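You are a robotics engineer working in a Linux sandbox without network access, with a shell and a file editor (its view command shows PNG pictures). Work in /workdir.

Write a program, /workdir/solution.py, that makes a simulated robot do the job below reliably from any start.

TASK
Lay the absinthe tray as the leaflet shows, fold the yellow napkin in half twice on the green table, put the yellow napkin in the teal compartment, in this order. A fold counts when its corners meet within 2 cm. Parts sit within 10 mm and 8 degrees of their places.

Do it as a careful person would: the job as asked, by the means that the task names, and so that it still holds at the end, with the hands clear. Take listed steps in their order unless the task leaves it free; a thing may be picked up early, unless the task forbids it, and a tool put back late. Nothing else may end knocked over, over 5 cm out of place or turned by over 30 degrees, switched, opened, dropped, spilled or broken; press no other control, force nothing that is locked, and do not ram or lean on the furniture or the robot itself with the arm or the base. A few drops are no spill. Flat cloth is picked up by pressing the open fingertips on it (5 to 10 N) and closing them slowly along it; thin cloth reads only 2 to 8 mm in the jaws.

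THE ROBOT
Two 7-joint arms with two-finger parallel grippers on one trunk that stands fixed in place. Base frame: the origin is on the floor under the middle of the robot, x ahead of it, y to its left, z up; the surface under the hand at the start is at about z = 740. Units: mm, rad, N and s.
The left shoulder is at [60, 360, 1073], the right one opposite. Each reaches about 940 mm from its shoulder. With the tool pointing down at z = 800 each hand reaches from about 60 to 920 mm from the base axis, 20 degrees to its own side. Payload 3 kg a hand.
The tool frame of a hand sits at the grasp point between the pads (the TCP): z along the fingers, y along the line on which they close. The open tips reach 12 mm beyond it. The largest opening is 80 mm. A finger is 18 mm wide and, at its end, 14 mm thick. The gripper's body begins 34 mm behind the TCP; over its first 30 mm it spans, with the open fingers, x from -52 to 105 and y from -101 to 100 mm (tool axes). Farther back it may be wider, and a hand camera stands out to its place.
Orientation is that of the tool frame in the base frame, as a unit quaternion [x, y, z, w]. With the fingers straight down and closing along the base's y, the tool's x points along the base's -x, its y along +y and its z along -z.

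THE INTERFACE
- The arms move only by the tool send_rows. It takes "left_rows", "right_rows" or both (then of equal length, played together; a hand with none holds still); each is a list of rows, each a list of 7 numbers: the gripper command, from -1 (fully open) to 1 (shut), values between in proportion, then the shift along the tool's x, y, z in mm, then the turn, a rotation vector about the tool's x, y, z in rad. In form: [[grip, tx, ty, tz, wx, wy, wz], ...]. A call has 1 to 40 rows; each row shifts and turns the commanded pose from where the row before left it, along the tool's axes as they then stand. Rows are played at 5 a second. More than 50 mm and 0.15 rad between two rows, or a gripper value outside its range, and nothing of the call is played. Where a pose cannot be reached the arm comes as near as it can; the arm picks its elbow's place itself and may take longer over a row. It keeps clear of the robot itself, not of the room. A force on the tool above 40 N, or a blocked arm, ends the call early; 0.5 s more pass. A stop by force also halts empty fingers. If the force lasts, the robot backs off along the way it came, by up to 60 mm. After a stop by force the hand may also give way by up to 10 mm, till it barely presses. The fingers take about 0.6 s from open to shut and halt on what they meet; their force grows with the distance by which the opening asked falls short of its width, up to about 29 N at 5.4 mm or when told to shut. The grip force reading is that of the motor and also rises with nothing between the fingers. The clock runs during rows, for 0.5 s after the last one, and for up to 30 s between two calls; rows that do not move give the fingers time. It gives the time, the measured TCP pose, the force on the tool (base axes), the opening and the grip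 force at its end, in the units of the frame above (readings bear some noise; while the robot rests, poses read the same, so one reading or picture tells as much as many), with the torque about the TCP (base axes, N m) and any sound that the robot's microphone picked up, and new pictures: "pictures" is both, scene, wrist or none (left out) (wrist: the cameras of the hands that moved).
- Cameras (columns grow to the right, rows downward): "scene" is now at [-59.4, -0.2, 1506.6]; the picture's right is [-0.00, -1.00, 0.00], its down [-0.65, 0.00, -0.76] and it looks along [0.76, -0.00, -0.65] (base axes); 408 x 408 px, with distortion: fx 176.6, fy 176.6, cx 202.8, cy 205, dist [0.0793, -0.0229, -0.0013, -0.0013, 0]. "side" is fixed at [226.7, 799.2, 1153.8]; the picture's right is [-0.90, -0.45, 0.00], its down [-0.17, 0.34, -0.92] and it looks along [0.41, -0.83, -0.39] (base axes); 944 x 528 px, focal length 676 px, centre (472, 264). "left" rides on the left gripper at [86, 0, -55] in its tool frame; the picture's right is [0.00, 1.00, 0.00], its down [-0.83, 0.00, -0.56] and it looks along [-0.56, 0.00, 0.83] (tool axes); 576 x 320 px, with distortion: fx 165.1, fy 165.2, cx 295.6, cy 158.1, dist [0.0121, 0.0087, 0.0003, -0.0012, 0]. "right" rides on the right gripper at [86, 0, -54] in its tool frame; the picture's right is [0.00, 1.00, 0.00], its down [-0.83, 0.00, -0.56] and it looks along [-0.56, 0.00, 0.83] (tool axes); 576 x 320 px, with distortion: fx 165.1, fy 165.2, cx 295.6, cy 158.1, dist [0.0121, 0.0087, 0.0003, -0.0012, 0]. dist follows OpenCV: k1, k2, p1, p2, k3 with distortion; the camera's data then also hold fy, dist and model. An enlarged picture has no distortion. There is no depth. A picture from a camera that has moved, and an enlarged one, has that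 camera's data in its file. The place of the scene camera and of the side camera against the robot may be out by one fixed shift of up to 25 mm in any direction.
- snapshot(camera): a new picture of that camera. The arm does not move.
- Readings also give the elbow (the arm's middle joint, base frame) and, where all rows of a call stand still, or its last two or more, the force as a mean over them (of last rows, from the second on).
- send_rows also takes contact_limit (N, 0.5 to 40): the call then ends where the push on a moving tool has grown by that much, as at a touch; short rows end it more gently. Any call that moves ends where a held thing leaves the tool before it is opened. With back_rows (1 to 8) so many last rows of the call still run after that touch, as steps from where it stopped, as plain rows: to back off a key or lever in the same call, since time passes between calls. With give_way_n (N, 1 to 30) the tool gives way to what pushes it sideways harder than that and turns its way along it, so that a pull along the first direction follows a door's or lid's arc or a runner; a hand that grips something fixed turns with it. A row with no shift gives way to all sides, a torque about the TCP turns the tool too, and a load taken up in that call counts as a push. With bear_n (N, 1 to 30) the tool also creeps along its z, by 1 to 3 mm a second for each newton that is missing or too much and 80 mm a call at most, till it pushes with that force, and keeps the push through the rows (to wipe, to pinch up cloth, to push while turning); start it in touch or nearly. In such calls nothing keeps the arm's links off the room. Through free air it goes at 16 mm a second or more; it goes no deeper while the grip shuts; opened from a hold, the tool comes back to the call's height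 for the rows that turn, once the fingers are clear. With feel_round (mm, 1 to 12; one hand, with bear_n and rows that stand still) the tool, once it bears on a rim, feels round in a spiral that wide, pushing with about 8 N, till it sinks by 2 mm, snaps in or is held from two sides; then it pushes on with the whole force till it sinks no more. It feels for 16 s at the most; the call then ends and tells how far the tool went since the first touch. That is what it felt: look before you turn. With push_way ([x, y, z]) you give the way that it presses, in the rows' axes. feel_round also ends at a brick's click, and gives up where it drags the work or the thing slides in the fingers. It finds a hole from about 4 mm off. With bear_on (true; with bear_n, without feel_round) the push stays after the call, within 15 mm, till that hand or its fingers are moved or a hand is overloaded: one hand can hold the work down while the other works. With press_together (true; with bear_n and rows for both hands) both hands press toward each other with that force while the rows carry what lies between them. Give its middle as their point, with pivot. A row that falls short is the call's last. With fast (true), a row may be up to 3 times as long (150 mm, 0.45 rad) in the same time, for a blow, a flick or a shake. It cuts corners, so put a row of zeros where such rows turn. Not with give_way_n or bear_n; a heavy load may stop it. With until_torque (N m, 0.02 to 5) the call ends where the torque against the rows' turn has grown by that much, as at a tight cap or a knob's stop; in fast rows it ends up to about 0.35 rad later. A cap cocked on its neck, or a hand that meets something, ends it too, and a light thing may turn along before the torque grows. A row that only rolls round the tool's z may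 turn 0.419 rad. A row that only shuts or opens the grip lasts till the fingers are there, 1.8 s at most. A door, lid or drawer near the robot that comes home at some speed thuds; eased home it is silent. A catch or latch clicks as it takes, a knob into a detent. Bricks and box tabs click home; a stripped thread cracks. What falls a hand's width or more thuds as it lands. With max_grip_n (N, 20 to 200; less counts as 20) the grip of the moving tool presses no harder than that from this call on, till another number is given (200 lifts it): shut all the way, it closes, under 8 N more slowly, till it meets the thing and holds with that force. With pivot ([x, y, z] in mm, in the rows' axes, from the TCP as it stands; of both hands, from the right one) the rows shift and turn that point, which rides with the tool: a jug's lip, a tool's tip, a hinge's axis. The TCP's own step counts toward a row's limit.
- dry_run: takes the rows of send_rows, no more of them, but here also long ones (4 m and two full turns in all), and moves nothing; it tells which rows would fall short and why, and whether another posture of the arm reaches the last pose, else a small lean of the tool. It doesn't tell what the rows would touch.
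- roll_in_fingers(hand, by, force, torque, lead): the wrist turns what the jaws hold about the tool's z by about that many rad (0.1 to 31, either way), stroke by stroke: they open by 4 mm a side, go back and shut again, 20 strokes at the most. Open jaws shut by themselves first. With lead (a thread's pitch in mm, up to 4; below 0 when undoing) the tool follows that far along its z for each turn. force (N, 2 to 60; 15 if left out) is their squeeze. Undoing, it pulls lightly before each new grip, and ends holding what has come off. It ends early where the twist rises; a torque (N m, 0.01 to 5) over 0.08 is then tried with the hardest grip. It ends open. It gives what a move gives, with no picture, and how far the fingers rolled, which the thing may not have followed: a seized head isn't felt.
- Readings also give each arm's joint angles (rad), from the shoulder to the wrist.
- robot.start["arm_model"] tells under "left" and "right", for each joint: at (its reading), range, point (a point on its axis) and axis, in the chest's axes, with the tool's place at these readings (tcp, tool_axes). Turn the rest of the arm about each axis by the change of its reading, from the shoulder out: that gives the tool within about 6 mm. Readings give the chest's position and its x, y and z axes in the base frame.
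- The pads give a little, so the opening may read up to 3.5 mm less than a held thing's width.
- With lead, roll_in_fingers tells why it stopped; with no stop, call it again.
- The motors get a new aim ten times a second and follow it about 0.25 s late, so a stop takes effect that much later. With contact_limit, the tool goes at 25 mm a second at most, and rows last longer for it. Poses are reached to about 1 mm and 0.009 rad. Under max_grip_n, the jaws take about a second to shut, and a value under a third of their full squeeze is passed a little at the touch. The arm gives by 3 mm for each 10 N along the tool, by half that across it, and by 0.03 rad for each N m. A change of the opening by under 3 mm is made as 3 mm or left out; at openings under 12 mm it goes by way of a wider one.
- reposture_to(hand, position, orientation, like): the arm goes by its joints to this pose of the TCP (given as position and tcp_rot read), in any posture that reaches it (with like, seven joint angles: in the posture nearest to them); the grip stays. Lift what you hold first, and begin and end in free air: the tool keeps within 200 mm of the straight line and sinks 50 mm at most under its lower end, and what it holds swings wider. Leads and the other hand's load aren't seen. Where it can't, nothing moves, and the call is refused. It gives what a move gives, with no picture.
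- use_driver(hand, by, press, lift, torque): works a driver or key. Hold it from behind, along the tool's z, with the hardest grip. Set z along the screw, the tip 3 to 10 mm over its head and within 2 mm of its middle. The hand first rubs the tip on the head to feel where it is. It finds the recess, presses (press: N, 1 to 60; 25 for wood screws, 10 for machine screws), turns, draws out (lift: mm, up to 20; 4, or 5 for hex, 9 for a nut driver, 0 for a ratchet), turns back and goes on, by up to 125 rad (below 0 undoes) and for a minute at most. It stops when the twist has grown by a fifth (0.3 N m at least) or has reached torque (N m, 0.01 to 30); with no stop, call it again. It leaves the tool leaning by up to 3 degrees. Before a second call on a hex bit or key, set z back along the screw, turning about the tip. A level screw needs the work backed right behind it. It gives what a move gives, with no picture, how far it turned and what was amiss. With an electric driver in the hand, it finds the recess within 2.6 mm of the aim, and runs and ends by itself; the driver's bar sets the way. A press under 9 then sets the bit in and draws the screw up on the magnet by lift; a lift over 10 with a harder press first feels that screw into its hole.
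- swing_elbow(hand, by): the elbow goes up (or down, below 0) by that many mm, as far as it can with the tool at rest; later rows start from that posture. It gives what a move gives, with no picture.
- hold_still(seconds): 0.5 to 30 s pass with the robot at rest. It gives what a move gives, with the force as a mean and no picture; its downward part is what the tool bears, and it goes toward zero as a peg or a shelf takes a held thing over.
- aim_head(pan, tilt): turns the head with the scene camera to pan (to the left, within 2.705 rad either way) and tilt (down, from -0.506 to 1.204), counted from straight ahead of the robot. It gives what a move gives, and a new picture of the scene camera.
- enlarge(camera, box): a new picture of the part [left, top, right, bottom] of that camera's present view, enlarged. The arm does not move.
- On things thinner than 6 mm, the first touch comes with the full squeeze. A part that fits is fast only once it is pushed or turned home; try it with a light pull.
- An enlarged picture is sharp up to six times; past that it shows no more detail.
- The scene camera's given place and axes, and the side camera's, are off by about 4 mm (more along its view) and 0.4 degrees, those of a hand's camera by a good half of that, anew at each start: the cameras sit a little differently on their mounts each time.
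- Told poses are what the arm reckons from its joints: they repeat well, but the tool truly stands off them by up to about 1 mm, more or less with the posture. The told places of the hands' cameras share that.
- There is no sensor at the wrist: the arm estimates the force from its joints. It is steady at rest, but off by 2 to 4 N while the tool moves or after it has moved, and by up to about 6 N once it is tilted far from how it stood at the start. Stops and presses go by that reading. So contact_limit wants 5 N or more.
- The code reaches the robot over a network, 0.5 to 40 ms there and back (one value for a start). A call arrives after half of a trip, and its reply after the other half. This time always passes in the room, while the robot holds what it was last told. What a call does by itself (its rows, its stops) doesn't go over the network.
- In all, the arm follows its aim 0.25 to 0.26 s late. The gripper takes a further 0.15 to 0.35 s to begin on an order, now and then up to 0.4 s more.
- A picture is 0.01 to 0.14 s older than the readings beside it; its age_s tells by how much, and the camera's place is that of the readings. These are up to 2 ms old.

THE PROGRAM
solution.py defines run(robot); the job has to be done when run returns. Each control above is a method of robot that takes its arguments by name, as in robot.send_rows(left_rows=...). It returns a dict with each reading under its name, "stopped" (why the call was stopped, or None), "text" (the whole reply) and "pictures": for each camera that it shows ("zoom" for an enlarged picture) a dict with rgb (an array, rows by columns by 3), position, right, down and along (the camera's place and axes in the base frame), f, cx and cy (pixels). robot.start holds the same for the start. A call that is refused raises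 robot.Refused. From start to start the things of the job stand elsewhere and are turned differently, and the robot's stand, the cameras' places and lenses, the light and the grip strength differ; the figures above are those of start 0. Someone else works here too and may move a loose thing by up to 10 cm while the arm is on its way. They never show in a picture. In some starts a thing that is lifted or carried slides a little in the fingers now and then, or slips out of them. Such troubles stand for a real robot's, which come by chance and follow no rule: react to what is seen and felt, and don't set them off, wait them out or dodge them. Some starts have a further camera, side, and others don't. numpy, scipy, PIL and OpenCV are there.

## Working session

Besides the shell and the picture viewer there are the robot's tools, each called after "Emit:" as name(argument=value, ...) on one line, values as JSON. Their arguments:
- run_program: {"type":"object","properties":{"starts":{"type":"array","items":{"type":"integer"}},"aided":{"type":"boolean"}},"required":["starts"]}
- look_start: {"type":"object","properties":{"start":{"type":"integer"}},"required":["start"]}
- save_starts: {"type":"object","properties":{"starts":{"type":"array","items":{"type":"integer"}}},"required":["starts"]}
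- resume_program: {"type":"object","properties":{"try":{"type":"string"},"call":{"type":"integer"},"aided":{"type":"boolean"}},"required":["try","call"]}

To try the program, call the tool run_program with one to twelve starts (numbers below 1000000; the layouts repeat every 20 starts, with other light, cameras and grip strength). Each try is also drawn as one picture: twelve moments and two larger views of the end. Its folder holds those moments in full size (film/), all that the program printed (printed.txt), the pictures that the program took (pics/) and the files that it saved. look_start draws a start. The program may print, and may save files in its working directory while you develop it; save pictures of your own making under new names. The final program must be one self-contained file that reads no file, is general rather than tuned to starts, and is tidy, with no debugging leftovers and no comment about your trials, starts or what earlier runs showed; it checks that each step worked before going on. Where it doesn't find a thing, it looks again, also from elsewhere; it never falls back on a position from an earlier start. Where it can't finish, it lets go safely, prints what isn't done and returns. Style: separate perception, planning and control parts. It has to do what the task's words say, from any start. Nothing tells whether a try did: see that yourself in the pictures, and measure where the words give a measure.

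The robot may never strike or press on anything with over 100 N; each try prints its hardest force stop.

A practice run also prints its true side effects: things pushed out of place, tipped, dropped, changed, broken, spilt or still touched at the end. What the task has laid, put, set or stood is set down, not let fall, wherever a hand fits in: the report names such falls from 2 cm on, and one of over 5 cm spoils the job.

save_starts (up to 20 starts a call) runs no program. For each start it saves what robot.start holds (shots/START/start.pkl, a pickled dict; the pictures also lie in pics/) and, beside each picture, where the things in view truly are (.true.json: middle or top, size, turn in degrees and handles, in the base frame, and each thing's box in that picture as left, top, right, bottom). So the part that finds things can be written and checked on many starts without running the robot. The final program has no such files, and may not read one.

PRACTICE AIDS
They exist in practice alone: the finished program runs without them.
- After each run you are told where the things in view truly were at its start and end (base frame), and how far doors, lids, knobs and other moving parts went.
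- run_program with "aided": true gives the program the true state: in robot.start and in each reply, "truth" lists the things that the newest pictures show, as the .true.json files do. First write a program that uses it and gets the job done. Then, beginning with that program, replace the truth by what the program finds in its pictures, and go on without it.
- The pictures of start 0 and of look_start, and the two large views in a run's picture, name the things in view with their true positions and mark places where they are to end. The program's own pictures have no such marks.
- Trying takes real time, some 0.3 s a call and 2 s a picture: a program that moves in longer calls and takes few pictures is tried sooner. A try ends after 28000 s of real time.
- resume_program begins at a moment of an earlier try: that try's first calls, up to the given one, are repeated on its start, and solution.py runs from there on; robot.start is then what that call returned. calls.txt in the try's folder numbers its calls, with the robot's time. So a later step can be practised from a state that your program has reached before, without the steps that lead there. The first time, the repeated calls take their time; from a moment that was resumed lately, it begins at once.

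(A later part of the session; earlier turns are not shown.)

```bash
cd /workdir && cat src/0_head.py src/3b_cloth_planning.py src/4_control.py
```

```text
"""Lay the absinthe tray, fold the napkin twice and put it in the teal compartment.

Units are mm and rad. A pose is [x, y, z, yaw, pitch, roll] of a tool in the base frame, with
all angles zero for fingers down and the camera toward the robot. A frame is [x, y, z, yaw] of
an upright thing, taken at the middle of its foot.
"""
import itertools
import math
from collections import namedtuple

import cv2
import numpy as np
from scipy import ndimage, optimize
from scipy.spatial.transform import Rotation

# ======================================================================== the things

HANDS = ('left', 'right')
SIDE = {'left': 1, 'right': -1}
OTHER = {'left': 'right', 'right': 'left'}
UP = np.array([0.0, 0.0, 1.0])
DEG = math.pi / 180

TABLE = 740.0
NAPKIN_SIDE = 300.0
NAPKIN_SIZES = {'open': (307, 314), 'folded once': (154, 312), 'folded twice': (156, 160)}
PARTS = ('carafe', 'saucer', 'glass', 'spoon', 'cube')  # in the leaflet's order
HEIGHT = {'carafe': 108, 'saucer': 18, 'glass': 127, 'spoon': 4, 'cube': 16, 'rest': 18}
ROUND = 24  # so many turns stand for all those of a round part
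SYMMETRY = {'carafe': ROUND, 'saucer': ROUND, 'glass': ROUND, 'spoon': 1, 'cube': 4}

# In the tray's frame y points to the end with the rings; in the spoon's, x points to its tip.
SMALL_RING = (61.4, 103.8, 6.0)
LARGE_RING = (-39.5, 103.8, 6.0)
COMPARTMENT = (0.0, -66.0, 6.0)
BLADE_MIDDLE = 25.3
PLACES = {'carafe': SMALL_RING, 'saucer': LARGE_RING, 'glass': (*LARGE_RING[:2], 11),
          'spoon': (LARGE_RING[0] - BLADE_MIDDLE, LARGE_RING[1], 138),
          'cube': (*LARGE_RING[:2], 140)}
SUPPORT = {'carafe': 'tray', 'saucer': 'tray', 'glass': 'saucer', 'spoon': 'glass', 'cube': 'spoon'}

# Upright prisms that enclose each thing: x, y, half length, half width, rounding, top.
SOLIDS = {
    'table': [(350, 0, 350, 2000, 0, 0)],
    'carafe': [(0, 0, 0, 0, 27, 80), (0, 0, 0, 0, 17, 108)],
    'saucer': [(0, 0, 0, 0, 55, 18)],
    'glass': [(0, 0, 0, 0, 37, 127)],
    'spoon': [(-42, 0, 33, 5, 1, 4), (33, 0, 27, 4, 16, 4)],
    'cube': [(0, 0, 8, 8, 0, 16)],
    'rest': [(0, 0, 120, 25, 0, 18)],
    'tray': [(0, 0, 107, 172, 0, 6), (104.5, 0, 3, 172, 0, 22), (-104.5, 0, 3, 172, 0, 22),
             (0, 169.5, 107, 3, 0, 22), (0, -169.5, 107, 3, 0, 22), (0, 38, 107, 4, 0, 22)],
    'leaflet': [(100 + s / 2, 0, 100 - s / 2, 212, 0, 1.75 * (s + 25)) for s in range(0, 150, 25)],
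}


class Trouble(Exception):
    """A step went wrong in a way that another look and another try may mend."""


class Unfinished(Exception):
    """A step could not be done."""



def pair_paths(frames, holds):
    """Both hands ride as one body: the paths of poses in its frame along a list of frames."""
    paths = {}
    for hand, hold in holds.items():
        path = np.array([placed(frame, hold) for frame in frames])
        path[:, 3] += wound(hand, path[0])[3] - path[0, 3]
        paths[hand] = list(path)
    return paths


class ClothPlanner:
    """Where the hands go for each fold, and for taking the folded napkin to the tray.

    For the first fold the crease is pinched at both ends and lifted till both halves hang. They
    are laid down so that one end of the strip overhangs the table's front edge. There both
    layers can be taken by their faces and folded over. The napkin is then turned and pushed
    till its four corners overhang, and is carried by them, so that they cannot part.
    """

    FIRST_WAY = -90 * DEG
    STRIP_OVERHANG, CORNER_OVERHANG = 25, 35
    CLAMP_LEANS = np.array([27, 22, 19, 16]) * DEG
    CLAMP_POSTURE = np.array([0.55, 0.6, 0.42, 2.3, -1.6, 0.5, 0.8])  # with the elbow well out
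    CLAMP_Y = 130  # where the right hand takes the corners with most ease
    FIRST_LAYING = [(-180, 0, 172, 0), (-180, 0, 150, 0), (-120, 0, 97, 0), (0, 0, 6, 0)]
    RAISING = [(-240, 75, 0), (-160, 92, 0), (-90, 75, -6)]  # fingertips' x, z and lean
    LOWERING = [(-20, 40, -10), (0, 9.5, -10)]
    PIVOT = (-156, 42)  # about which it turns, in the frame of its closed corner
    PEELING = [(3, 0, 30, 1), (40, 0, 110, 0.55), (110, -10, 200, 0.15), (150, -30, 250, 0)]
    TRAY_LAYING = [(-185, 230, 0), (-185, 190, 0), (-140, 150, 0.3), (-50, 65, 0.7), (0, 24, 1),
                   (5, 84, 1)]  # x, z and share of the lean; the last one leaves the napkin
    HANGING = np.array([(x * width, y, z) for x in (-1, 0, 1) for y in (-20, 20)
                        for z, width in ((60, 70), (100, 108), (150, 60), (205, 0))], float)

    def __init__(self, planner):
        self.planner, self.scene = planner, planner.scene

    def hand_cost(self, paths, opening):
        cost = 0
        for hand, path in paths.items():
            path = np.array([path[0], *path])
            path = divided(path, step_counts(path, 30, 1))
            crowding = self.planner.crowding(hand, path, opening, ('table',))
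            cost += (strain(hand, path) + crowding).max()
        return cost

    def cloth_cost(self, points, skip=('table',)):
        return sum(8 * max(0, 1 - gap.min() / 35) ** 2 for gap in self.planner.gaps(points, skip))

    @staticmethod
    def side_pinches(corners):
        """The frame of the first crease, and the hands on its ends."""
        near_left, near_right, far_right, far_left = corners
        frame = np.array([*corners.mean(axis=0)[:2], TABLE + 13, lengthwise(corners)])
        holds = {}
        for hand, middle in zip(HANDS, ((near_left + far_left) / 2, (near_right + far_right) / 2)):
            x, y, _ = seen_from(frame, middle)
            holds[hand] = pose_at((x, y - 20 * SIDE[hand], 0), -SIDE[hand] * math.pi / 2)
        return frame, holds

    def room_making(self, corners):
        """How far to the left the flat napkin must slide for both hands to fit over its sides."""
        frame, holds = self.side_pinches(corners)
        slides = np.arange(-150, 151, 30)
        costs = [self.hand_cost(pair_paths([placed(frame, (0, slide, 0, 0))], holds), 60)
                 + self.cloth_cost(corners + [0, slide, 2]) * (slide != 0)
                 + 2 * (slide != 0) + abs(slide) / 100 for slide in slides]
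        if min(costs) >= IMPOSSIBLE:
            raise Unfinished('there is no room to take the napkin')
        return slides[np.argmin(costs)]

    def first_laying(self, holds, postures):
        """The frames along which the first fold is laid, where all that follows has most room."""
        x, options = self.scene['table'][0] + NAPKIN_SIDE / 2 + 1 - self.STRIP_OVERHANG, []
        for y in range(-200, 141, 20):
            end = np.array([x, y, TABLE + 13, self.FIRST_WAY])
            cloth = placed(end, lattice(range(-200, 26, 25), range(-155, 156, 31), (-8,)))
            cost = self.cloth_cost(cloth) + self.later_cost(y + 57) + abs(y + 70) / 100
            options.append((cost, end))
        bound, best = IMPOSSIBLE, None
        for cost, end in sorted(options, key=lambda option: option[0]):
            if cost < bound:
                frames = placed(end, self.FIRST_LAYING)
                paths = pair_paths(frames, holds)
                cost += self.hand_cost(paths, 30) + sum(
                    self.planner.linkages[hand].rehearsal(angles, [pose, *paths[hand]])
                    for hand, (pose, angles) in postures.items())
                if cost < bound:
                    bound, best = cost, frames
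        if best is None:
            raise Unfinished('there is no room to fold the napkin')
        return best

    def later_cost(self, y):
        """The cost of folding a strip that lies at this y once more, and of turning it."""
        end = np.array([self.scene['table'][0] + 278, y + 72, TABLE, 0])
        return (self.hand_cost(self.folding(end, 6, 128, [(-300, 60, 5)]), 80)
                + self.drawing(end)[0])

    def drawing(self, end):
        """The cost, and the frame to which the strip's far end is best drawn before the fold."""
        options = []
        for pull in range(0, 121, 30):
            drawn = placed(end, (-pull, 0, 0, 0))
            folding = self.folding(drawn, 6, 128, self.RAISING + self.LOWERING)
            turning = self.turning(drawn[:3], placed(drawn, (-150, -150, 0)))
            napkin = turning[-1][:3] + ring(106, -8, 12) - (91, 0, 0)
            cost = self.hand_cost(folding, 70) + self.hand_cost({'left': turning[::3]}, 44)
            options.append((cost + self.cloth_cost(napkin) + pull / 40, drawn))
        return min(options, key=lambda option: option[0])

    @staticmethod
    def folding(end, inset, spacing, waypoints):
        """Both hands' paths with the near end of the strip, given in the frame of its far end."""
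        return {hand: list(wound(hand, placed(end, [
            pinch_pose((x, -inset - spacing * (hand == 'right'), z), 12,
                       -side * math.pi / 2, 0, -side * lean * DEG) for x, z, lean in waypoints])))
                for hand, side in SIDE.items()}

    def patting(self, hand, loose, way):
        """The pose with the shut fingertips just over the loose corners, or None without room."""
        local = pose_at(UP * 19.3)
        for inset in (20, 30):
            frame = placed(np.append(loose, way), (-inset, 0, 0, 0))
            for _, spin in self.planner.best_spins(hand, frame, local, spins(12), 4, ()):
                return wound(hand, placed(spun(frame, spin), local))
        return None

    @staticmethod
    def astride(loose, closed, depth):
        """The pose in which the fingers stand on either side of the closed corner."""
        back = unit(closed - loose)
        return wound('left', pose_at((*(closed - depth * back)[:2], TABLE + 14.7), bearing(back)))

    def turning(self, loose, closed):
        """The arc on which they push it round till the loose corners point to the robot."""
        angle, (x, y) = bearing(closed - loose), self.PIVOT
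        pivot = np.append(placed((*closed, angle), (x, y * np.sign(angle), 0)), 0)
        hold = seen_from(pivot, self.astride(loose, closed, 15))
        return [placed(spun(pivot, turn), hold) for turn in np.linspace(0, -angle, 31)]

    def pushing(self, pose, loose, aim):
        """The next stride toward the edge: like a barrow, the napkin is steered from behind."""
        angle = bearing(pose[:3] - loose)
        veer = np.clip((self.CLAMP_Y - loose[1]) / 700, -0.04, 0.1)
        stride = -min(40, loose[0] - aim) * heading(np.clip(2.5 * angle + veer, -0.5, 0.5))
        return wound('left', pose_at(pose[:3] + stride, angle)), loose + stride

    def edge_clamp(self, hand, tip, lean):
        """Paths that bring a finger under the corners that overhang the table, and shut on them."""
        front, side, wide = self.scene['table'][0], SIDE[hand], 80
        overhang, deep = front - tip[0], min(28, wide * math.sin(lean) - 9)
        out = max(8, overhang + 2 - deep * math.tan(lean))

        def lower_tip(before, z, opening):
            pose = pinch_pose((front - before, tip[1], TABLE + z), 12,
                              -side * math.pi / 2, 0, -side * lean)
            across = side * tool_axes(pose)[:, 1]
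            return np.append(shifted(pose, across * max(opening, 4) / 2), opening)

        under = lower_tip(max(out, overhang + 10), -deep, wide)
        above = shifted(under, (30, 0, 160))
        above[5] /= 2
        closing = [lower_tip(out, -deep, wide), lower_tip(max(6, out - 8), -0.35 * deep, wide),
                   lower_tip(8, 1, wide - 10), lower_tip(6, 6, 16), lower_tip(6, 6, 0)]
        return [above, shifted(under, UP * 50), under], closing

    def peeling(self, clamp):
        """From the clamp up and over the table, till the napkin hangs."""
        return [within_reach('right', shifted([*clamp[:5], clamp[5] * share], shift))
                for *shift, share in self.PEELING]

    def tray_laying(self, skew):
        """The right hand's path along the best diagonal of the compartment.

        The layers lie smoothest if they leave the fingers bent as they came into them: with the
        same face up, and with the hand leaning as it did at the table's edge.
        """
        tray, linkage = self.scene['tray'], self.planner.linkages['right']
        bound, best = IMPOSSIBLE, None
        for face, lean, turn, diagonal in itertools.product(
                (1, -1), (16, 9, 0), (0, 9, -9), (45, 135, 225, 315)):
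            cost = (16 - lean) / 8 + abs(turn) + 90 * (face < 0)
            if cost >= bound:
                continue
            way = tray[3] + (diagonal + turn) * DEG
            end = np.array([*placed(tray, COMPARTMENT) + 52 * heading(way) + UP * 14, way])
            yaw, roll = -face * (math.pi / 2 + skew), face * lean * DEG
            aside = 32 * skew * face  # taken askew, the napkin hangs to one side
            wanted = placed(end, [(x, aside, z, yaw, 0, share * roll)
                                  for x, z, share in self.TRAY_LAYING])
            path = np.array([within_reach('right', pose) for pose in wanted])
            path[:, 3] = np.unwrap(path[:, 3])
            cloth = self.planner.hand_points('right', path[:2] * [1, 1, 1, 1, 0, 0], self.HANGING)
            lying = placed(end, lattice((-52,), (-106, 106), (20, 60)))
            cost += (self.hand_cost({'right': path}, 60) + 5 * np.abs(path - wanted)[:, 4:].max()
                     + 3 * self.cloth_cost(np.vstack([*cloth[:, 1:], lying]), ('table', 'tray')))
            if cost < bound:
                cost += linkage.rehearsal(linkage.natural(path[0]), path)
                if cost < bound:
                    bound, best = cost, list(path)
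        if best is None:
            raise Trouble('no way to lay the napkin in the compartment')
        return best

# ======================================================================== control

class Arms:
    """Turns paths into rows. A path is a list of poses, each with or without a jaw opening."""

    def __init__(self, robot):
        self.robot = robot
        self.reading = robot.start
        self.asked = {hand: self.opening(hand) for hand in HANDS}
        self.linkages = {hand: Linkage(hand, robot.start) for hand in HANDS}

    def pose(self, hand):
        turn = Rotation.from_quat(self.reading[hand + '_tcp_rot'])
        angles = (turn * Rotation.from_euler('y', math.pi)).as_euler('ZYX') * [1, -1, -1]
        return wound(hand, [*self.reading[hand + '_position'], *angles])

    def opening(self, hand):
        return self.reading[hand + '_opening']

    def squeeze(self, hand):
        return self.reading[hand + '_finger_force']

    def holds(self, hand):
        return self.asked[hand] < 1 and self.opening(hand) > 0.5

    def angles(self, hand):
        return np.array(self.reading[hand + '_joint angles'])

    def play(self, paths, step=45, turn=0.14, jaw_step=80, rest=0, **options):
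        """Plays the paths of one or both hands in step; returns why they were stopped, if so."""
        lines = {}
        for hand, path in paths.items():
            line = [np.append(self.pose(hand), self.asked[hand])]
            for pose in path:
                line.append(np.append(pose, line[-1][6])[:7])
            lines[hand] = np.array(line)
        counts = np.max([np.maximum(step_counts(line, step, turn),
                                    np.ceil(np.abs(np.diff(line[:, 6])) / jaw_step).astype(int))
                         for line in lines.values()], axis=0)
        rows = {hand: self.rows(np.vstack([line[0], divided(line, counts), *[line[-1]] * rest]))
                for hand, line in lines.items()}
        for first in range(0, counts.sum() + rest, 40):
            chunk = {hand + '_rows': rows[hand][first:first + 40] for hand in rows}
            self.reading = self.robot.send_rows(**chunk, **options)
            for hand in rows:
                self.asked[hand] = 40 * (1 - chunk[hand + '_rows'][-1][0])
            if self.reading['stopped']:
                return self.reading['stopped']
        return None

    @staticmethod
    def rows(line):
        axes = tool_axes(line)
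        shifts = np.einsum('kji,kj->ki', axes[:-1], np.diff(line[:, :3], axis=0))
        turns = Rotation.from_matrix(np.einsum('kji,kjl->kil', axes[:-1], axes[1:])).as_rotvec()
        return np.column_stack([np.clip(1 - line[1:, 6] / 40, -1, 1), shifts, turns]).tolist()

    def move(self, paths, slack=5, **options):
        """As play, for moves that have to arrive."""
        stopped = self.play(paths, **options)
        if stopped:
            self.wait(paths, 5)  # fingers that have lost their hold shut meanwhile
            raise Trouble(stopped)
        for hand, path in paths.items():
            if np.linalg.norm(self.pose(hand)[:3] - path[-1][:3]) > slack:
                raise Trouble(f'the {hand} hand fell short')

    def nudge(self, shifts, **options):
        return self.play({hand: [shifted(self.pose(hand), by)] for hand, by in shifts.items()},
                         **options)

    def jaws(self, hands, opening, jaw_step=80, rest=2, **options):
        """Opens or shuts the fingers in place; a first touch may end a call, so it is repeated."""
        for _ in range(3):
            if not self.play({hand: [np.append(self.pose(hand), opening)] for hand in hands},
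                             jaw_step=jaw_step, rest=rest, **options):
                break

    def wait(self, hands, rows, **options):
        self.nudge({hand: np.zeros(3) for hand in hands}, rest=rows - 1, **options)

    def press(self, hand, force, touch):
        """Presses down with a force, which the arm's give of about 2 N per mm tells best."""
        start = self.pose(hand)[2]
        depth = start - touch + 0.8
        self.nudge({hand: -UP * depth}, step=3, rest=2)
        given = depth - (start - self.pose(hand)[2])
        self.nudge({hand: -UP * (force / 2 - given)}, rest=2)

    def reposture(self, hand, pose, like):
        try:
            self.reading = self.robot.reposture_to(
                hand=hand, position=pose[:3].tolist(), like=like.tolist(),
                orientation=Rotation.from_matrix(tool_axes(pose)).as_quat().tolist())
        except self.robot.Refused:
            return False
        return True

    def bend(self, hand, path, posture):
        """Follows a path by the joints toward a posture. By rows, an arm that passes near a
        singular posture may leave it twisted either way."""
        for done, pose in enumerate(path):
            angles = self.angles(hand)
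            if not self.reposture(hand, pose, angles + (posture - angles) / (len(path) - done)):
                break

    def unwind(self, hand, stride=0.3):
        """Long moves wind an arm toward the ends of its joints; this takes the twist out."""
        pose, reached, linkage = self.pose(hand), self.angles(hand), self.linkages[hand]
        for posture in linkage.unwinding(reached, *linkage.forward(reached)[:2]):
            if np.abs(posture - reached).max() > stride:
                reached = posture
                if not self.reposture(hand, pose, posture):
                    break

    def can_follow(self, hand, path):
        line = np.array([np.append(self.pose(hand), 80), *path])
        reply = self.robot.dry_run(**{hand + '_rows': self.rows(line)})
        return 'fall short' not in reply['text']
```

```bash
cd /workdir && cat src/5_task.py src/1_geometry.py; cat dev/fk.sh dev/b.sh
```

```text
# ======================================================================== the job

def parking(hand):
    return pose_at((340, 680 * SIDE[hand], 1080))


class Worker:
    """What all steps share: the arms, the eyes and what is known of the scene."""

    def __init__(self, robot):
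        self.arms = Arms(robot)
        self.eyes = Eyes(robot, self.arms)
        self.scene, self.laid = self.eyes.scene, []
        self.planner = Planner(self.scene, self.arms.linkages)

    def travel(self, hand, pose, opening=None, load=(), skip=(), **options):
        """Takes a hand to a pose by a clear route; the jaws change only once it is there."""
        self.arms.unwind(hand)
        start = self.arms.pose(hand)
        path = list(self.planner.route(hand, start, wound(hand, pose), self.arms.angles(hand),
                                       self.arms.opening(hand), load, skip))
        if opening is not None:
            path.append(np.append(path[-1], opening))
        self.arms.move({hand: path}, slack=12, turn=0.145, rest=1, **options)
        self.arms.unwind(hand)

    def rise(self, hand, height):
        """Lifts a hand straight out from among the things."""
        pose = self.arms.pose(hand)
        if pose[2] < height - 10:
            top = within_reach(hand, at_height(pose, height))
            self.arms.play({hand: [at_height(pose, min(pose[2] + 30, height)), top]}, step=25)

    def park(self, hand):
        """Takes an empty hand aside, by its joints if the arm cannot follow the route."""
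        pose = parking(hand)
        if np.linalg.norm(self.arms.pose(hand)[:3] - pose[:3]) > 20:
            try:
                self.travel(hand, pose)
            except Trouble:
                self.rise(hand, 1100)
                self.arms.reposture(hand, pose, self.arms.linkages[hand].natural(pose))

    def look_from_above(self, hand, point, yaw, height, slant=0):
        self.park(OTHER[hand])
        self.travel(hand, self.planner.viewpoint(hand, point, yaw, height, slant), 80)

    def survey(self, offsets=(0, -30, 30)):
        """Looks over the table from above all things on it, and from elsewhere if one is missed."""
        arms = self.arms
        arms.play({hand: [np.append(at_height(arms.pose(hand), 1060), 80)] for hand in HANDS})
        for offset in offsets:
            for x in (400, 560, 720):
                arms.play({hand: [pose_at((x + offset, y + offset, 1060), 0, -19 * DEG)]
                           for hand, y in zip(HANDS, (270, -290))}, rest=1)
                self.eyes.glance(near=x == 400)
            missed = self.eyes.take_stock(self.laid)
            if not missed:
                return
        raise Unfinished('not found: ' + ', '.join(missed))

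    def persist(self, step, tries):
        """Repeats a step until it reports that it is done, looking anew after each trouble."""
        troubles = []
        for attempt in range(tries):
            try:
                if step():
                    return
            except Trouble as trouble:
                troubles.append(str(trouble))
                if troubles.count(str(trouble)) > 5:
                    raise Unfinished(trouble) from trouble
                print(f'Looking again: {trouble}')
                self.withdraw()
                self.survey(np.roll((-30, 30, 0), attempt))
        raise Unfinished(f'given up after {tries} tries')

    def withdraw(self):
        """Lowers what the fingers still hold until it rests, lets go and takes the hands aside."""
        arms = self.arms
        holding = [hand for hand in HANDS if arms.holds(hand)]
        if holding:
            arms.play({hand: [at_height(arms.pose(hand), TABLE + 22)] for hand in holding},
                      step=5, contact_limit=5)
        for hand in holding:
            arms.jaws([hand], min(80, arms.opening(hand) + 24), jaw_step=6)
        for hand in HANDS:
            self.rise(hand, 940)
        for hand in HANDS:
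            self.park(hand)


class TrayLayer:
    """Puts the parts on the tray."""

    def __init__(self, worker):
        self.worker, self.arms, self.eyes = worker, worker.arms, worker.eyes
        self.scene, self.planner, self.laid = worker.scene, worker.planner, worker.laid
        self.measured_tray, self.missed, self.corrected = None, set(), []

    def measure_tray(self):
        """Takes a close look at the rings, unless the tray is still where that last showed it."""
        if self.laid[1:] or np.array_equal(self.scene['tray'], self.measured_tray):
            return
        rings = placed(self.scene['tray'], (-15, *LARGE_RING[1:]))
        self.worker.look_from_above('right', rings, 0, 230)
        view = self.eyes.look('right', rings, 300)
        if not self.eyes.confirm('tray', [view], self.scene['tray'], 10, 0.05, lenient=True):
            raise Trouble('the tray is not where it was')
        self.measured_tray = self.scene['tray']

    def lay_next(self):
        """One transfer of the next part toward its place; True once all parts are laid."""
        name = PARTS[len(self.laid)]
        self.measure_tray()
        if self.in_place(name):
            hand = 'right'
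            self.look_down_on(name, hand, 0)
        else:
            self.corrected += [name] * int(self.planner.misfit(name) < 1.5)
            move = self.planner.next_transfer(name, self.eyes.napkin)
            hand, from_tray = move.hand, self.eyes.footing(self.scene[name]) > 0
            if from_tray:
                self.measured_tray = None  # fingers that shut on its floor may shift it
            if not self.carry_out(move) or move.spot is not None or from_tray:
                return False
        if self.inspect(name, hand):
            self.laid.append(name)
        return len(self.laid) == len(PARTS)

    def in_place(self, name):
        """The margin kept to the task's limits shrinks with each attempt to correct a part."""
        return self.planner.misfit(name) < min(0.85, 0.65 + 0.1 * self.corrected.count(name))

    def carry_out(self, move):
        yaw = self.grasp_pose(move)[3]
        self.worker.park(OTHER[move.hand])
        try:
            if not self.approach(move):
                return False
            if not self.in_place(move.name):
                self.pick(move)
                self.put(move)
        except Trouble:
            self.planner.failures.append((move.name, move.hand, yaw))
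            raise
        return True

    def grasp_pose(self, move):
        return wound(move.hand, placed(self.scene[move.name], move.grasp))

    def approach(self, move):
        """Comes down over the part, looking on the way; False if it has to be planned anew."""
        name, hand, grip = move.name, move.hand, GRIPS[move.name]
        over_top = HEIGHT[name] + 14 - move.grasp[2]
        planned = self.scene[name]
        for height in (110, 25, 25, 25):
            before = self.scene[name]
            hover = shifted(self.grasp_pose(move), UP * (over_top + height))
            if height > 50:
                self.worker.travel(hand, within_reach(hand, hover), grip.opening)
                if on_glass(planned):  # whose rim misleads a look from afar
                    continue
            else:
                self.arms.move({hand: [hover]}, step=30, rest=1)
            view = self.eyes.look_at(hand, name, 200 if height > 50 else 150)
            reach = 8 if on_glass(planned) else 35
            if not self.eyes.confirm(name, [view], before, reach, lenient=name in self.missed):
                self.missed.add(name)
                raise Trouble(f'the {name} is not where it was')
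            now = self.scene[name]
            if distance(planned, now) > 12 or abs(wrap(now[3] - planned[3])) > 10 * DEG:
                break
            if height < 50 and distance(before, now) < 3.5:
                return True
        return False

    def pick(self, move):
        name, hand, arms = move.name, move.hand, self.arms
        grasp, grip = self.grasp_pose(move), GRIPS[name]
        arms.move({hand: [shifted(grasp, UP * (HEIGHT[name] + 22 - move.grasp[2]))]}, step=10)
        arms.play({hand: [grasp]}, step=5, contact_limit=6)
        if arms.pose(hand)[2] > grasp[2] + 4:
            arms.play({hand: [grasp]}, step=3, contact_limit=6)
        if arms.pose(hand)[2] > grasp[2] + (14 if name == 'saucer' else 4):  # it may lie tilted
            raise Trouble(f'the fingers met something over the {name}')
        arms.jaws([hand], 0, jaw_step=grip.jaw_step, rest=3)
        if arms.squeeze(hand) < 14:
            arms.jaws([hand], grip.release)
            arms.jaws([hand], 0, rest=3)
        self.check_hold(move)

    def check_hold(self, move):
        grip = GRIPS[move.name]
        if not grip.narrowest <= self.arms.opening(move.hand) <= grip.widest:
            raise Trouble(f'the {move.name} is not in the fingers')

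    def put(self, move):
        """Carries the part to where it is to go, or back if that cannot be done."""
        name, hand, held = move.name, move.hand, move.release
        try:
            self.arms.move({hand: [shifted(self.arms.pose(hand), UP * GRIPS[name].lift)]}, step=10)
            self.bring_over(move, self.planner.release_pose(move, move.release))
            if move.spot is None and self.eyes.has_moved(hand, SUPPORT[name]):
                if SUPPORT[name] in self.laid:
                    self.laid.pop()
                raise Trouble(f'the {SUPPORT[name]} has moved')
            if name == 'spoon':
                slide = self.eyes.slide(hand, name, carried(self.arms.pose(hand), held))
                held = shifted(held, (-slide, 0, 0))
            release = self.planner.release_pose(move, held)
            self.arms.move({hand: [shifted(release, UP * (22 + GRIPS[name].sag / 2))]}, step=10)
            self.check_hold(move)
        except Trouble:
            if self.arms.holds(hand):
                back = wound(hand, placed(spun(self.scene[name], move.grasp[3] - move.release[3]),
                                          move.release))
                self.bring_over(move, back)
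                self.set_down(move, back)
            raise
        self.set_down(move, release)
        self.scene[name] = spun(self.planner.goal(name) if move.spot is None else move.spot,
                                move.spin)

    def bring_over(self, move, pose):
        self.check_hold(move)
        self.worker.travel(move.hand, shifted(pose, UP * 35), skip=(move.name,),
                           load=load_points(move.name, move.release), step=GRIPS[move.name].pace)
        self.check_hold(move)

    def set_down(self, move, pose):
        """Lowers the part until it rests, lets it go and leaves it."""
        name, hand, arms = move.name, move.hand, self.arms
        arms.play({hand: [pose]}, step=3, contact_limit=5)
        if arms.pose(hand)[2] > pose[2] + 2:
            arms.play({hand: [pose]}, step=2, contact_limit=5)
        arms.jaws([hand], GRIPS[name].release, jaw_step=4)
        away = shifted(pose, -tool_axes(pose)[:, 2] * 22 if name == 'saucer' else UP * 22)
        arms.play({hand: [away]}, step=5)
        hover = shifted(away, UP * (HEIGHT[name] + 60 - move.release[2]))
        arms.play({hand: [np.append(within_reach(hand, hover), max(60, GRIPS[name].release))]},
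                  step=25, rest=1)

    def look_down_on(self, name, hand, yaw):
        slant = 30 * DEG * (name == 'cube')  # from straight above, the steel under it may glare
        top = self.scene[name][:3] + UP * HEIGHT[name]
        self.worker.look_from_above(hand, top, yaw, 190, slant)

    def inspect(self, name, hand):
        """Whether the part is in its place, looking from further sides where that is in doubt."""
        eyes, expected, yaw, views = self.eyes, self.scene[name], self.arms.pose(hand)[3], []
        for turn in (0, 60, -60):
            if views:
                self.look_down_on(name, hand, yaw + turn * DEG)
            views.append(eyes.look_at(hand, name, 130 if name == 'cube' else 200))
            found = eyes.confirm(name, views, expected, 4 if name == 'cube' and not turn else 14)
            if found and self.in_place(name):
                return True
        if not found:
            raise Trouble(f'the {name} is not where it was put')
        return False

    def check_stack(self):
        """Makes sure that the parts still stand as they were laid, which the topmost one tells."""
        name = PARTS[-1]
        self.look_down_on(name, 'right', 0)
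        if not self.inspect(name, 'right') and self.planner.misfit(name) > 1:
            raise Unfinished(f'the {name} has left its place')
        return True


# ======================================================================== geometry

def unit(vector):
    return np.asarray(vector, float) / np.linalg.norm(vector)


def heading(angle):
    return np.array([math.cos(angle), math.sin(angle), 0.0])


def bearing(vector):
    return math.atan2(vector[1], vector[0])


def wrap(angle, period=2 * math.pi):
    return (angle + period / 2) % period - period / 2


def distance(a, b):
    """Distance as seen from above."""
    return math.hypot(a[0] - b[0], a[1] - b[1])


def pose_at(point, yaw=0.0, pitch=0.0, roll=0.0):
    return np.array([*point[:3], yaw, pitch, roll], float)


def shifted(pose, by):
    moved = np.array(pose, float)
    moved[..., :3] += by
    return moved


def at_height(pose, z):
    return shifted(pose, UP * (z - pose[2]))


def placed(frame, local):
    """Points, frames or poses given in a thing's frame, in the base frame."""
    local = np.asarray(local, float)
    cos, sin = math.cos(frame[3]), math.sin(frame[3])
    world = local.copy()
    world[..., 0] = cos * local[..., 0] - sin * local[..., 1]
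    world[..., 1] = sin * local[..., 0] + cos * local[..., 1]
    world[..., :4] += np.asarray(frame)[:min(4, local.shape[-1])]
    return world


def seen_from(frame, world):
    """The inverse of placed."""
    local = np.array(world, float)
    local[..., :3] -= frame[:3]
    return placed((0, 0, 0, -frame[3]), local)


def on_glass(frame):
    return frame[2] > TABLE + HEIGHT['glass']


def tool_axes(poses):
    """Rotation matrices of poses. Pitch leans the hand to its camera, roll to its +y side."""
    angles = np.asarray(poses)[..., 3:6]
    turns = Rotation.from_euler('ZYX', angles.reshape(-1, 3) * [1, -1, 1] + [0, math.pi, 0])
    return turns.as_matrix().reshape(angles.shape[:-1] + (3, 3))


def shoulder(hand):
    return np.array([60.0, 360.0 * SIDE[hand], 1073.0])


def wrist_twist(hand, poses):
    """How far the last joint stands from the middle of its range."""
    arm = poses[..., :3] - shoulder(hand)
    return poses[..., 3] - np.arctan2(arm[..., 1], arm[..., 0]) + SIDE[hand] * math.pi / 4


def wound(hand, poses):
    """The same poses, with whole turns added so that the yaw lies in the wrist's range."""
    poses = np.array(poses, float)
    twist = wrist_twist(hand, poses)
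    poses[..., 3] += wrap(twist) - twist
    return poses


def divided(poses, counts):
    """The points of a broken line after its first, with each leg cut into so many steps."""
    return np.concatenate([np.linspace(a, b, n + 1)[1:]
                           for a, b, n in zip(poses, poses[1:], counts)])


def step_counts(poses, step, turn):
    legs = np.diff(poses, axis=0)
    need = np.maximum(np.linalg.norm(legs[:, :3], axis=1) / step,
                      np.abs(legs[:, 3:6]).sum(axis=1) / turn)
    return np.maximum(1, np.ceil(need)).astype(int)


def ring(radius, z, count):
    angles = np.linspace(0, 2 * math.pi, count, endpoint=False)
    return np.stack([radius * np.cos(angles), radius * np.sin(angles), np.full(count, z)], axis=1)


def lattice(*ranges):
    return np.array(list(itertools.product(*ranges)), float)

rm -f /tmp/fake/log.txt; export OMP_NUM_THREADS=1; cd /workdir; bash dev/b.sh dev/trace.py; (python3 dev/fake.py 0 1 2 3 4 5 6 7 8 9 > /tmp/a.txt 2>&1 & python3 dev/fake.py 10 11 12 13 14 15 16 17 18 19 >/tmp/b.txt 2>&1; wait); cat /tmp/a.txt /tmp/b.txt | awk '/SHORT/{n++; if(n>2) next} !/SHORT|looking/{n=0} !/looking/{print}' | cut -c1-220
grep PLAN /tmp/fake/log.txt | awk '{print $(NF-1)}' | sort -n | tail -8 | xargs;  grep clamp /tmp/fake/log.txt | awk '{print $6}' | xargs; grep PLAN /tmp/fake/log.txt | awk '$5>6{print $2,$5}' | xargs
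#!/bin/bash
cd /workdir; cat src/0_head.py src/1_geometry.py src/2_perception.py src/3_planning.py src/3b_cloth_planning.py src/4_control.py src/5_task.py src/6_cloth.py "$@" > solution.py
```

```bash
cd /workdir && cat dev/tape.py dev/g1.py | head -80; ls runs | tail -30; cat dev/trace.py | head -150
```

```text
import pickle,re,sys,glob,numpy as np
np.set_printoptions(precision=1,suppress=True,linewidth=200)
def tape(run):
    f=open(run+'/tape.pkl','rb'); out=[]
    while True:
        try: r=pickle.load(f)
        except EOFError: return out
        if isinstance(r,dict): r.pop('pictures',None)
        out.append(r)
def marks(run,pat): return [int(l.rsplit('#',1)[1]) for l in open(run+'/log.txt') if re.search(pat,l)]
import sys; sys.path[:0]=['/workdir/dev','/workdir']
from tape import *
from solution import *
np.set_printoptions(precision=2,suppress=True,linewidth=200)
def geo(L,q):
    turn,shift,P,A=np.eye(3),np.zeros(3),[],[]
    for p,a,j in zip(L.points,L.axes,Rotation.from_rotvec(L.axes*(q-L.rest)[:,None]).as_matrix()):
        P.append(turn@p+shift);A.append(turn@a);shift,turn=shift+turn@(p-j@p),turn@j
    return np.array(P),np.array(A)
if __name__=='__main__':
  for run,ids in (('runs/092_start876',(153,154,156,157)),('runs/088_start856',(152,153)),('runs/087_start832',None)):
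    t=tape(run); L={h:Linkage(h,t[0]) for h in HANDS}
    if ids is None: n=marks(run,'NAP clamp')[0]; ids=range(n-4,n+3)
    for i in ids:
        for h in HANDS:
            q=np.array(t[i][h+'_joint angles']); P,A=geo(L[h],q)
            print(run[-3:],i,h[0],q,'elbow',P[3].round(),'wrist',P[5].round(),'ax6',A[5],'hub',P[6].round())
        print([x[:400] for x in t[i]['text'].split('\n') if 'left_' not in x and 'right_' not in x and 'chest' not in x and 'truth' not in x and 'allow' not in x and 'head' not in x][:4])
088_start855
088_start856
088_start857
088_start858
089_start1000
089_start1001
089_start1002
089_start1003
089_start1004
089_start1005
089_start1006
089_start1007
089_start1008
089_start1009
089_start1010
089_start1012
090_start1007
091_start858
092_start860
092_start862
092_start867
092_start871
092_start872
092_start873
092_start874
092_start875
092_start876
092_start877
092_start878
092_start879

# ---- dev tracing
import pickle, os, time, traceback
KEYS = dict(carafe='carafe', saucer='saucer', glass='glass', spoon='slotted spoon', cube='cube', rest='rest', tray='tray', leaflet='leaflet', table='table', napkin='napkin')
def log(*a):
    open('log.txt', 'a').write(' '.join(np.array2string(x, precision=1, suppress_small=True, separator=',').replace(' ', '').replace('\n', '') if isinstance(x, np.ndarray) else '%.2f' % x if isinstance(x, float) else str(x) for x in a) + ' #%d\n' % getattr(DEV, 'calls', 0))
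def true_frames(truth):
    out = {}
    for t in truth or []:
        for k, e in KEYS.items():
            if not t['name'].endswith(e): continue
            if k == 'napkin': out[k] = np.array(t['own_corners']); out['napkin_c'] = np.array(t['centre']); continue
            if k == 'table': out[k] = np.array([t['top'][0] - 350, t['top'][1], 740, 0.]); continue
            yaw = t['yaw'] * DEG + dict(spoon=math.pi, rest=math.pi / 2, leaflet=math.pi / 2).get(k, 0)
            f = np.array([*t['centre'][:2], t['foot_top_z'][0], wrap(yaw)])
            if k == 'leaflet': f = placed(f, (-96.5, 0, 0, 0))
            out[k] = f
    return out
class DEV: truth = {}; n = 0; w = None; tag = ''; raw = []
def variant(tag):
    for i in range(999):
        try: os.mkdir('/tmp/var_%s_%d' % (tag, i)); return i
        except FileExistsError: pass
def hook(cls, name, before=None, after=None):
    f = getattr(cls, name)
    def g(self, *a, **k):
        if before: before(self, *a, **k)
        t = time.process_time(); r = f(self, *a, **k); DEV.cpu = time.process_time() - t
        if after: after(self, r, *a, **k)
        return r
    setattr(cls, name, g)
def _shoot(self, box):
    r = self.robot.enlarge(camera=self.name, box=list(map(float, box))); z = dict(r['pictures']['zoom']); DEV.raw = r.get('truth') or []; DEV.truth.update(true_frames(DEV.raw))
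    os.makedirs('v', exist_ok=True); z['rgb'] = cv2.imencode('.png', z['rgb'])[1]; hand = self.name in HANDS
    pickle.dump(dict(pic=z, hand=self.name, tag=DEV.tag, truth=dict(DEV.truth), seen=list(true_frames(DEV.raw)), raw=DEV.raw, pose=self.stance()[0] if hand else None, opening=self.stance()[1] if hand else None, scene={k: v.copy() for k, v in DEV.w.scene.items()}), open('v/%03d_%s.pkl' % (DEV.n, DEV.tag), 'wb')); DEV.n += 1
    return r['pictures']['zoom']
Camera.shoot = _shoot
def err(name, f):
    if name not in DEV.truth: return f
    d = f - DEV.truth[name]; d[3] = wrap(d[3], 2 * math.pi / SYMMETRY.get(name, 2 if name == 'rest' else 1)) / DEG * (SYMMETRY.get(name) != 24)
    return d * [1, name != 'table', 1, 1]
def nap(tag, *more):
    if 'napkin' not in DEV.truth: return log('NAP', tag, *more)
    C = DEV.truth['napkin']; L = seen_from([*C.mean(0), bearing(DEV.truth['napkin_c'] - C.mean(0)) + 45 * DEG], C)
    log('NAP', tag, 'S %.1f' % max(np.linalg.norm(a - b) for a in C for b in C), L[[0, 3, 2, 1], :2].round().astype(int), *more)
_locate = locate
def locate(name, *a):
    DEV.m = _locate(name, *a); return DEV.m
def settag(t): return lambda s, *a, **k: setattr(DEV, 'tag', t + ('_' + a[1] if t in ('find', 'hover') else ''))
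for n_, t_ in dict(glance='survey', look_at='find', has_moved='hover', slide='slide', lying='lying', napkin_sides='side', corner='corner', measure_edge='edge', nearest_tip='tips', napkin_in_tray='end').items(): hook(Eyes, n_, settag(t_))
hook(Worker, '__init__', after=lambda s, r, *a: setattr(DEV, 'w', s))
hook(Eyes, 'confirm', after=lambda s, r, name, views, frame, reach, *a, **k: log('  see' if r else '  MISS', name, len(views), reach, 'fit', DEV.m.fit, 'err', err(name, DEV.m.frame), 'moved %.0f' % distance(frame, DEV.m.frame)))
hook(Eyes, 'recognise', after=lambda s, r, name, views: log('  rec' if r else '  NOTFOUND', name, 'fit', DEV.m.fit, 'err', err(name, s.scene.get(name, DEV.m.frame)), 'cpu', DEV.cpu))
hook(Eyes, 'has_moved', after=lambda s, r, hand, name: log('  HASMOVED' if r else '  stays', name, 'best', DEV.m.fit, err(name, DEV.m.frame), 'open', DEV.w.arms.opening(hand)))
hook(Eyes, 'slide', after=lambda s, r, hand, name, f: log('  slide', r, 'true', seen_from(f, DEV.truth[name][:3]) if name in DEV.truth else ''))
hook(TrayLayer, 'pick', after=lambda s, r, m: log('  picked', m.name, s.arms.opening(m.hand), s.arms.squeeze(m.hand)))
hook(Eyes, 'napkin_sides', after=lambda s, r: log('NAP sides err', (r - DEV.truth.get('napkin', 0))[:, :2]))
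def _lying(s, r, hand, folds):
    if folds == 'folded once' and 'napkin' in DEV.truth: log('NAP strip %.2f' % (area(r) / 9e4), 'y %.0f' % s.napkin[:, 1].mean(), seen_from([*s.napkin[3], 0], DEV.truth['napkin'])[[0, 3, 2, 1], :2].round().astype(int), 'hang %.0f' % (DEV.truth['table'][0] - DEV.truth['napkin'][:, 0].min()))
hook(Eyes, 'lying', after=_lying)
hook(Eyes, 'measure_edge', after=lambda s, r, *a: log('NAP edge err', err('table', s.scene['table'])[0] if 'table' in DEV.truth else ''))
hook(Eyes, 'nearest_tip', after=lambda s, r, p: 'napkin' in DEV.truth and log('NAP push hand', DEV.w.arms.pose('left')[:2], 'true x-F %.0f' % (DEV.truth['napkin'][:, 0].min() - s.scene['table'][0]), 'heading %.0f' % (bearing(DEV.truth['napkin_c'] - DEV.truth['napkin'].mean(0)) / DEG), 'seen', r[:2], 'expected', p[:2]))
hook(Eyes, 'folded_napkin', after=lambda s, r, *a: nap('folded', 'way %.0f' % (bearing(r[1] - r[0]) / DEG), 'B', seen_from(DEV.B, DEV.truth['napkin'])[[0, 3, 2, 1], :2].round().astype(int) if 'napkin' in DEV.truth and abs(bearing(r[1] - r[0])) > 1 else ''))
hook(Eyes, 'corner', after=lambda s, r, h, p, way: way == math.pi and nap('over', 'hang %.0f' % (s.scene['table'][0] - r[0]), 'y %.0f' % r[1]))
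hook(Eyes, 'napkin_in_tray', after=lambda s, r, *a: nap('end', 'z', DEV.truth.get('napkin', np.zeros((4, 3)))[:, 2] - 746, 'centre', (seen_from(DEV.truth['tray'], DEV.truth['napkin_c']) - COMPARTMENT) if 'napkin' in DEV.truth else '', 't', DEV.w.arms.reading['time_s']))
hook(NapkinFolder, 'check_pinches', before=lambda s, *a: log('NAP pinch', s.arms.opening('left'), s.arms.opening('right')))
hook(NapkinFolder, 'clamp', after=lambda s, r, *a: log('NAP clamp', r, *[s.arms.opening(h) for h in a[0]], 'lean %.0f' % (s.arms.pose('right')[5] / DEG), 'F', np.array(s.arms.reading['right_contact_force'])))
hook(Planner, 'next_transfer', after=lambda s, m, name, n: log('PLAN', name, m.hand, 'cost %.1f' % m.cost, 'spot', m.spot, 'yaw %.0f pitch %.0f rel roll %.0f spin %.0f' % (wrap(m.grasp[3] + s.scene[name][3]) / DEG, m.grasp[4] / DEG, m.release[5] / DEG, m.spin / DEG), 'cpu %.1f' % DEV.cpu))
def _played(self, r, paths, **kw):
    for h, p in paths.items():
        e = self.pose(h)[:3] - p[-1][:3]
        if (r or np.linalg.norm(e) > 4) and 'bear_n' not in kw: log('  STOP', h, str(r)[:70], e, self.pose(h), self.angles(h), [t[:150] for t in self.reading['text'].split('\n') if 'short' in t])
hook(Arms, 'play', after=_played)
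hook(Arms, 'reposture', after=lambda s, r, hand, pose, like: r or log('  REFUSED reposture', hand, pose))
def _inspected(s, r, n, hand):
    T = DEV.truth
    e = seen_from(T['tray'], T[n]) - [*PLACES[n], 0] if n in T else np.zeros(4); e[3] = wrap(e[3], 2 * math.pi / SYMMETRY[n]) / DEG * (SYMMETRY[n] < 24)
    log('LAID' if r else 'OFF', n, 'misfit', float(s.planner.misfit(n)), 'true', e, 't', s.arms.reading['time_s'])
hook(TrayLayer, 'inspect', after=_inspected)
hook(ClothPlanner, 'first_laying', after=lambda s, r, *a: log('LANE F', s.scene['table'][0], r[-1][:2], 'later %.1f' % s.later_cost(r[-1][1] + 57), 'cpu %.1f' % DEV.cpu))
_print = print
def print(*a, **k): _print(*a, **k); log('PRINT', *a)
hook(Arms, 'press', before=lambda s, hand, force, touch: log('NAP press', hand, force))
hook(Eyes, 'strip_end', before=settag('B'), after=lambda s, r, e: log('NAP B', seen_from(e, r)[:2], '%.1f' % ((r[3] - e[3]) / DEG), seen_from(r, DEV.truth['napkin'])[[0, 3], :2].round().astype(int) if 'napkin' in DEV.truth else '') or setattr(DEV, 'B', r))
hook(TrayLayer, 'measure_tray', before=lambda s: setattr(DEV, 'tag', 'rings'))
def hang(tag, s):
    DEV.tag = 'hang'; s.eyes.head.look(s.arms.pose('right')[:3] - UP * 80, 300); p = s.arms.pose('right')
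    if 'napkin_c' in DEV.truth: log('NAP', tag, 'centre in hand', seen_from(p[:4], DEV.truth['napkin_c']), 'corners', seen_from(p[:4], DEV.truth['napkin'].mean(0)), 'lean', p[4:] / DEG)
def _wait(s, r, hands, rows, **k):
    if DEV.calls and list(hands) == ['right'] and s.opening('right') < 12 and 'cube' in DEV.w.laid + DEV.skip: hang('hanging', DEV.w); hang('hanging', DEV.w)
DEV.skip = []
hook(Arms, 'wait', after=_wait)
def _clamped(s, r, *a):
    if r and 'napkin' in DEV.truth: log('NAP diagonal %.1f' % (bearing(DEV.truth['napkin_c'] - DEV.truth['napkin'].mean(0)) / DEG), 'off %.1f' % (DEV.truth['napkin'].mean(0)[1] - s.arms.pose('right')[1]))
hook(NapkinFolder, 'take_corners', after=_clamped)
def _laid(s, r, *a):
    if 'napkin' not in DEV.truth: return
    f = placed(DEV.truth['tray'], (*COMPARTMENT, 0)); c = seen_from(f, DEV.truth['napkin'].mean(0)); f[3] += round((bearing(c) - 45 * DEG) / (90 * DEG)) * 90 * DEG + 45 * DEG
    log('NAP lies centre', seen_from(f, DEV.truth['napkin_c']), 'corners', seen_from(f, DEV.truth['napkin'].mean(0)), 'way %.0f' % (wrap(f[3]) / DEG))
hook(Eyes, 'napkin_in_tray', after=_laid)
hook(ClothPlanner, 'patting', after=lambda s, r, h, l, w: log('NAP pat', h, r, 'tip err', (l - DEV.truth['napkin'].mean(0))[:2] if 'napkin' in DEV.truth else ''))
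REPLAY = None
class Tape:
    """Records replies; with REPLAY = (folder, n) the first n calls are answered from that folder's tape."""
    def __init__(s, robot):
        s.robot, s.Refused, s.out, s.n = robot, robot.Refused, open('tape.pkl', 'wb'), 0
        s.src = REPLAY and open(REPLAY[0] + '/tape.pkl', 'rb'); s.start = s.keep(s.read() if REPLAY else robot.start)
    def read(s):
        r = pickle.load(s.src)
        if isinstance(r, dict):
            for p in r.get('pictures', {}).values(): p['rgb'] = cv2.imdecode(p['rgb'], 1)
        return r
    def keep(s, r):
        c = r if isinstance(r, str) else {**r, 'pictures': {k: {**p, 'rgb': cv2.imencode('.png', p['rgb'])[1]} for k, p in (r.get('pictures') or {}).items()}}
        pickle.dump(c, s.out); s.out.flush(); return r
    def __getattr__(s, name):
        def call(**kw):
            s.n += 1; DEV.calls = s.n
            if REPLAY and s.n <= REPLAY[1]: r = s.read()
            else:
                try: r = getattr(s.robot, name)(**kw)
                except s.Refused as e: r = str(e)
            if isinstance(s.keep(r), str): raise s.Refused(r)
            return r
        return call
DEV.calls = 0
_run = run
def run(robot):
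    try:
        if 'setup' in globals(): setup()
        _run(robot if os.path.isdir('/tmp/fake') and os.getcwd().startswith('/tmp/fake') else Tape(robot))
    except Exception: log(traceback.format_exc()); print('EXC')
```

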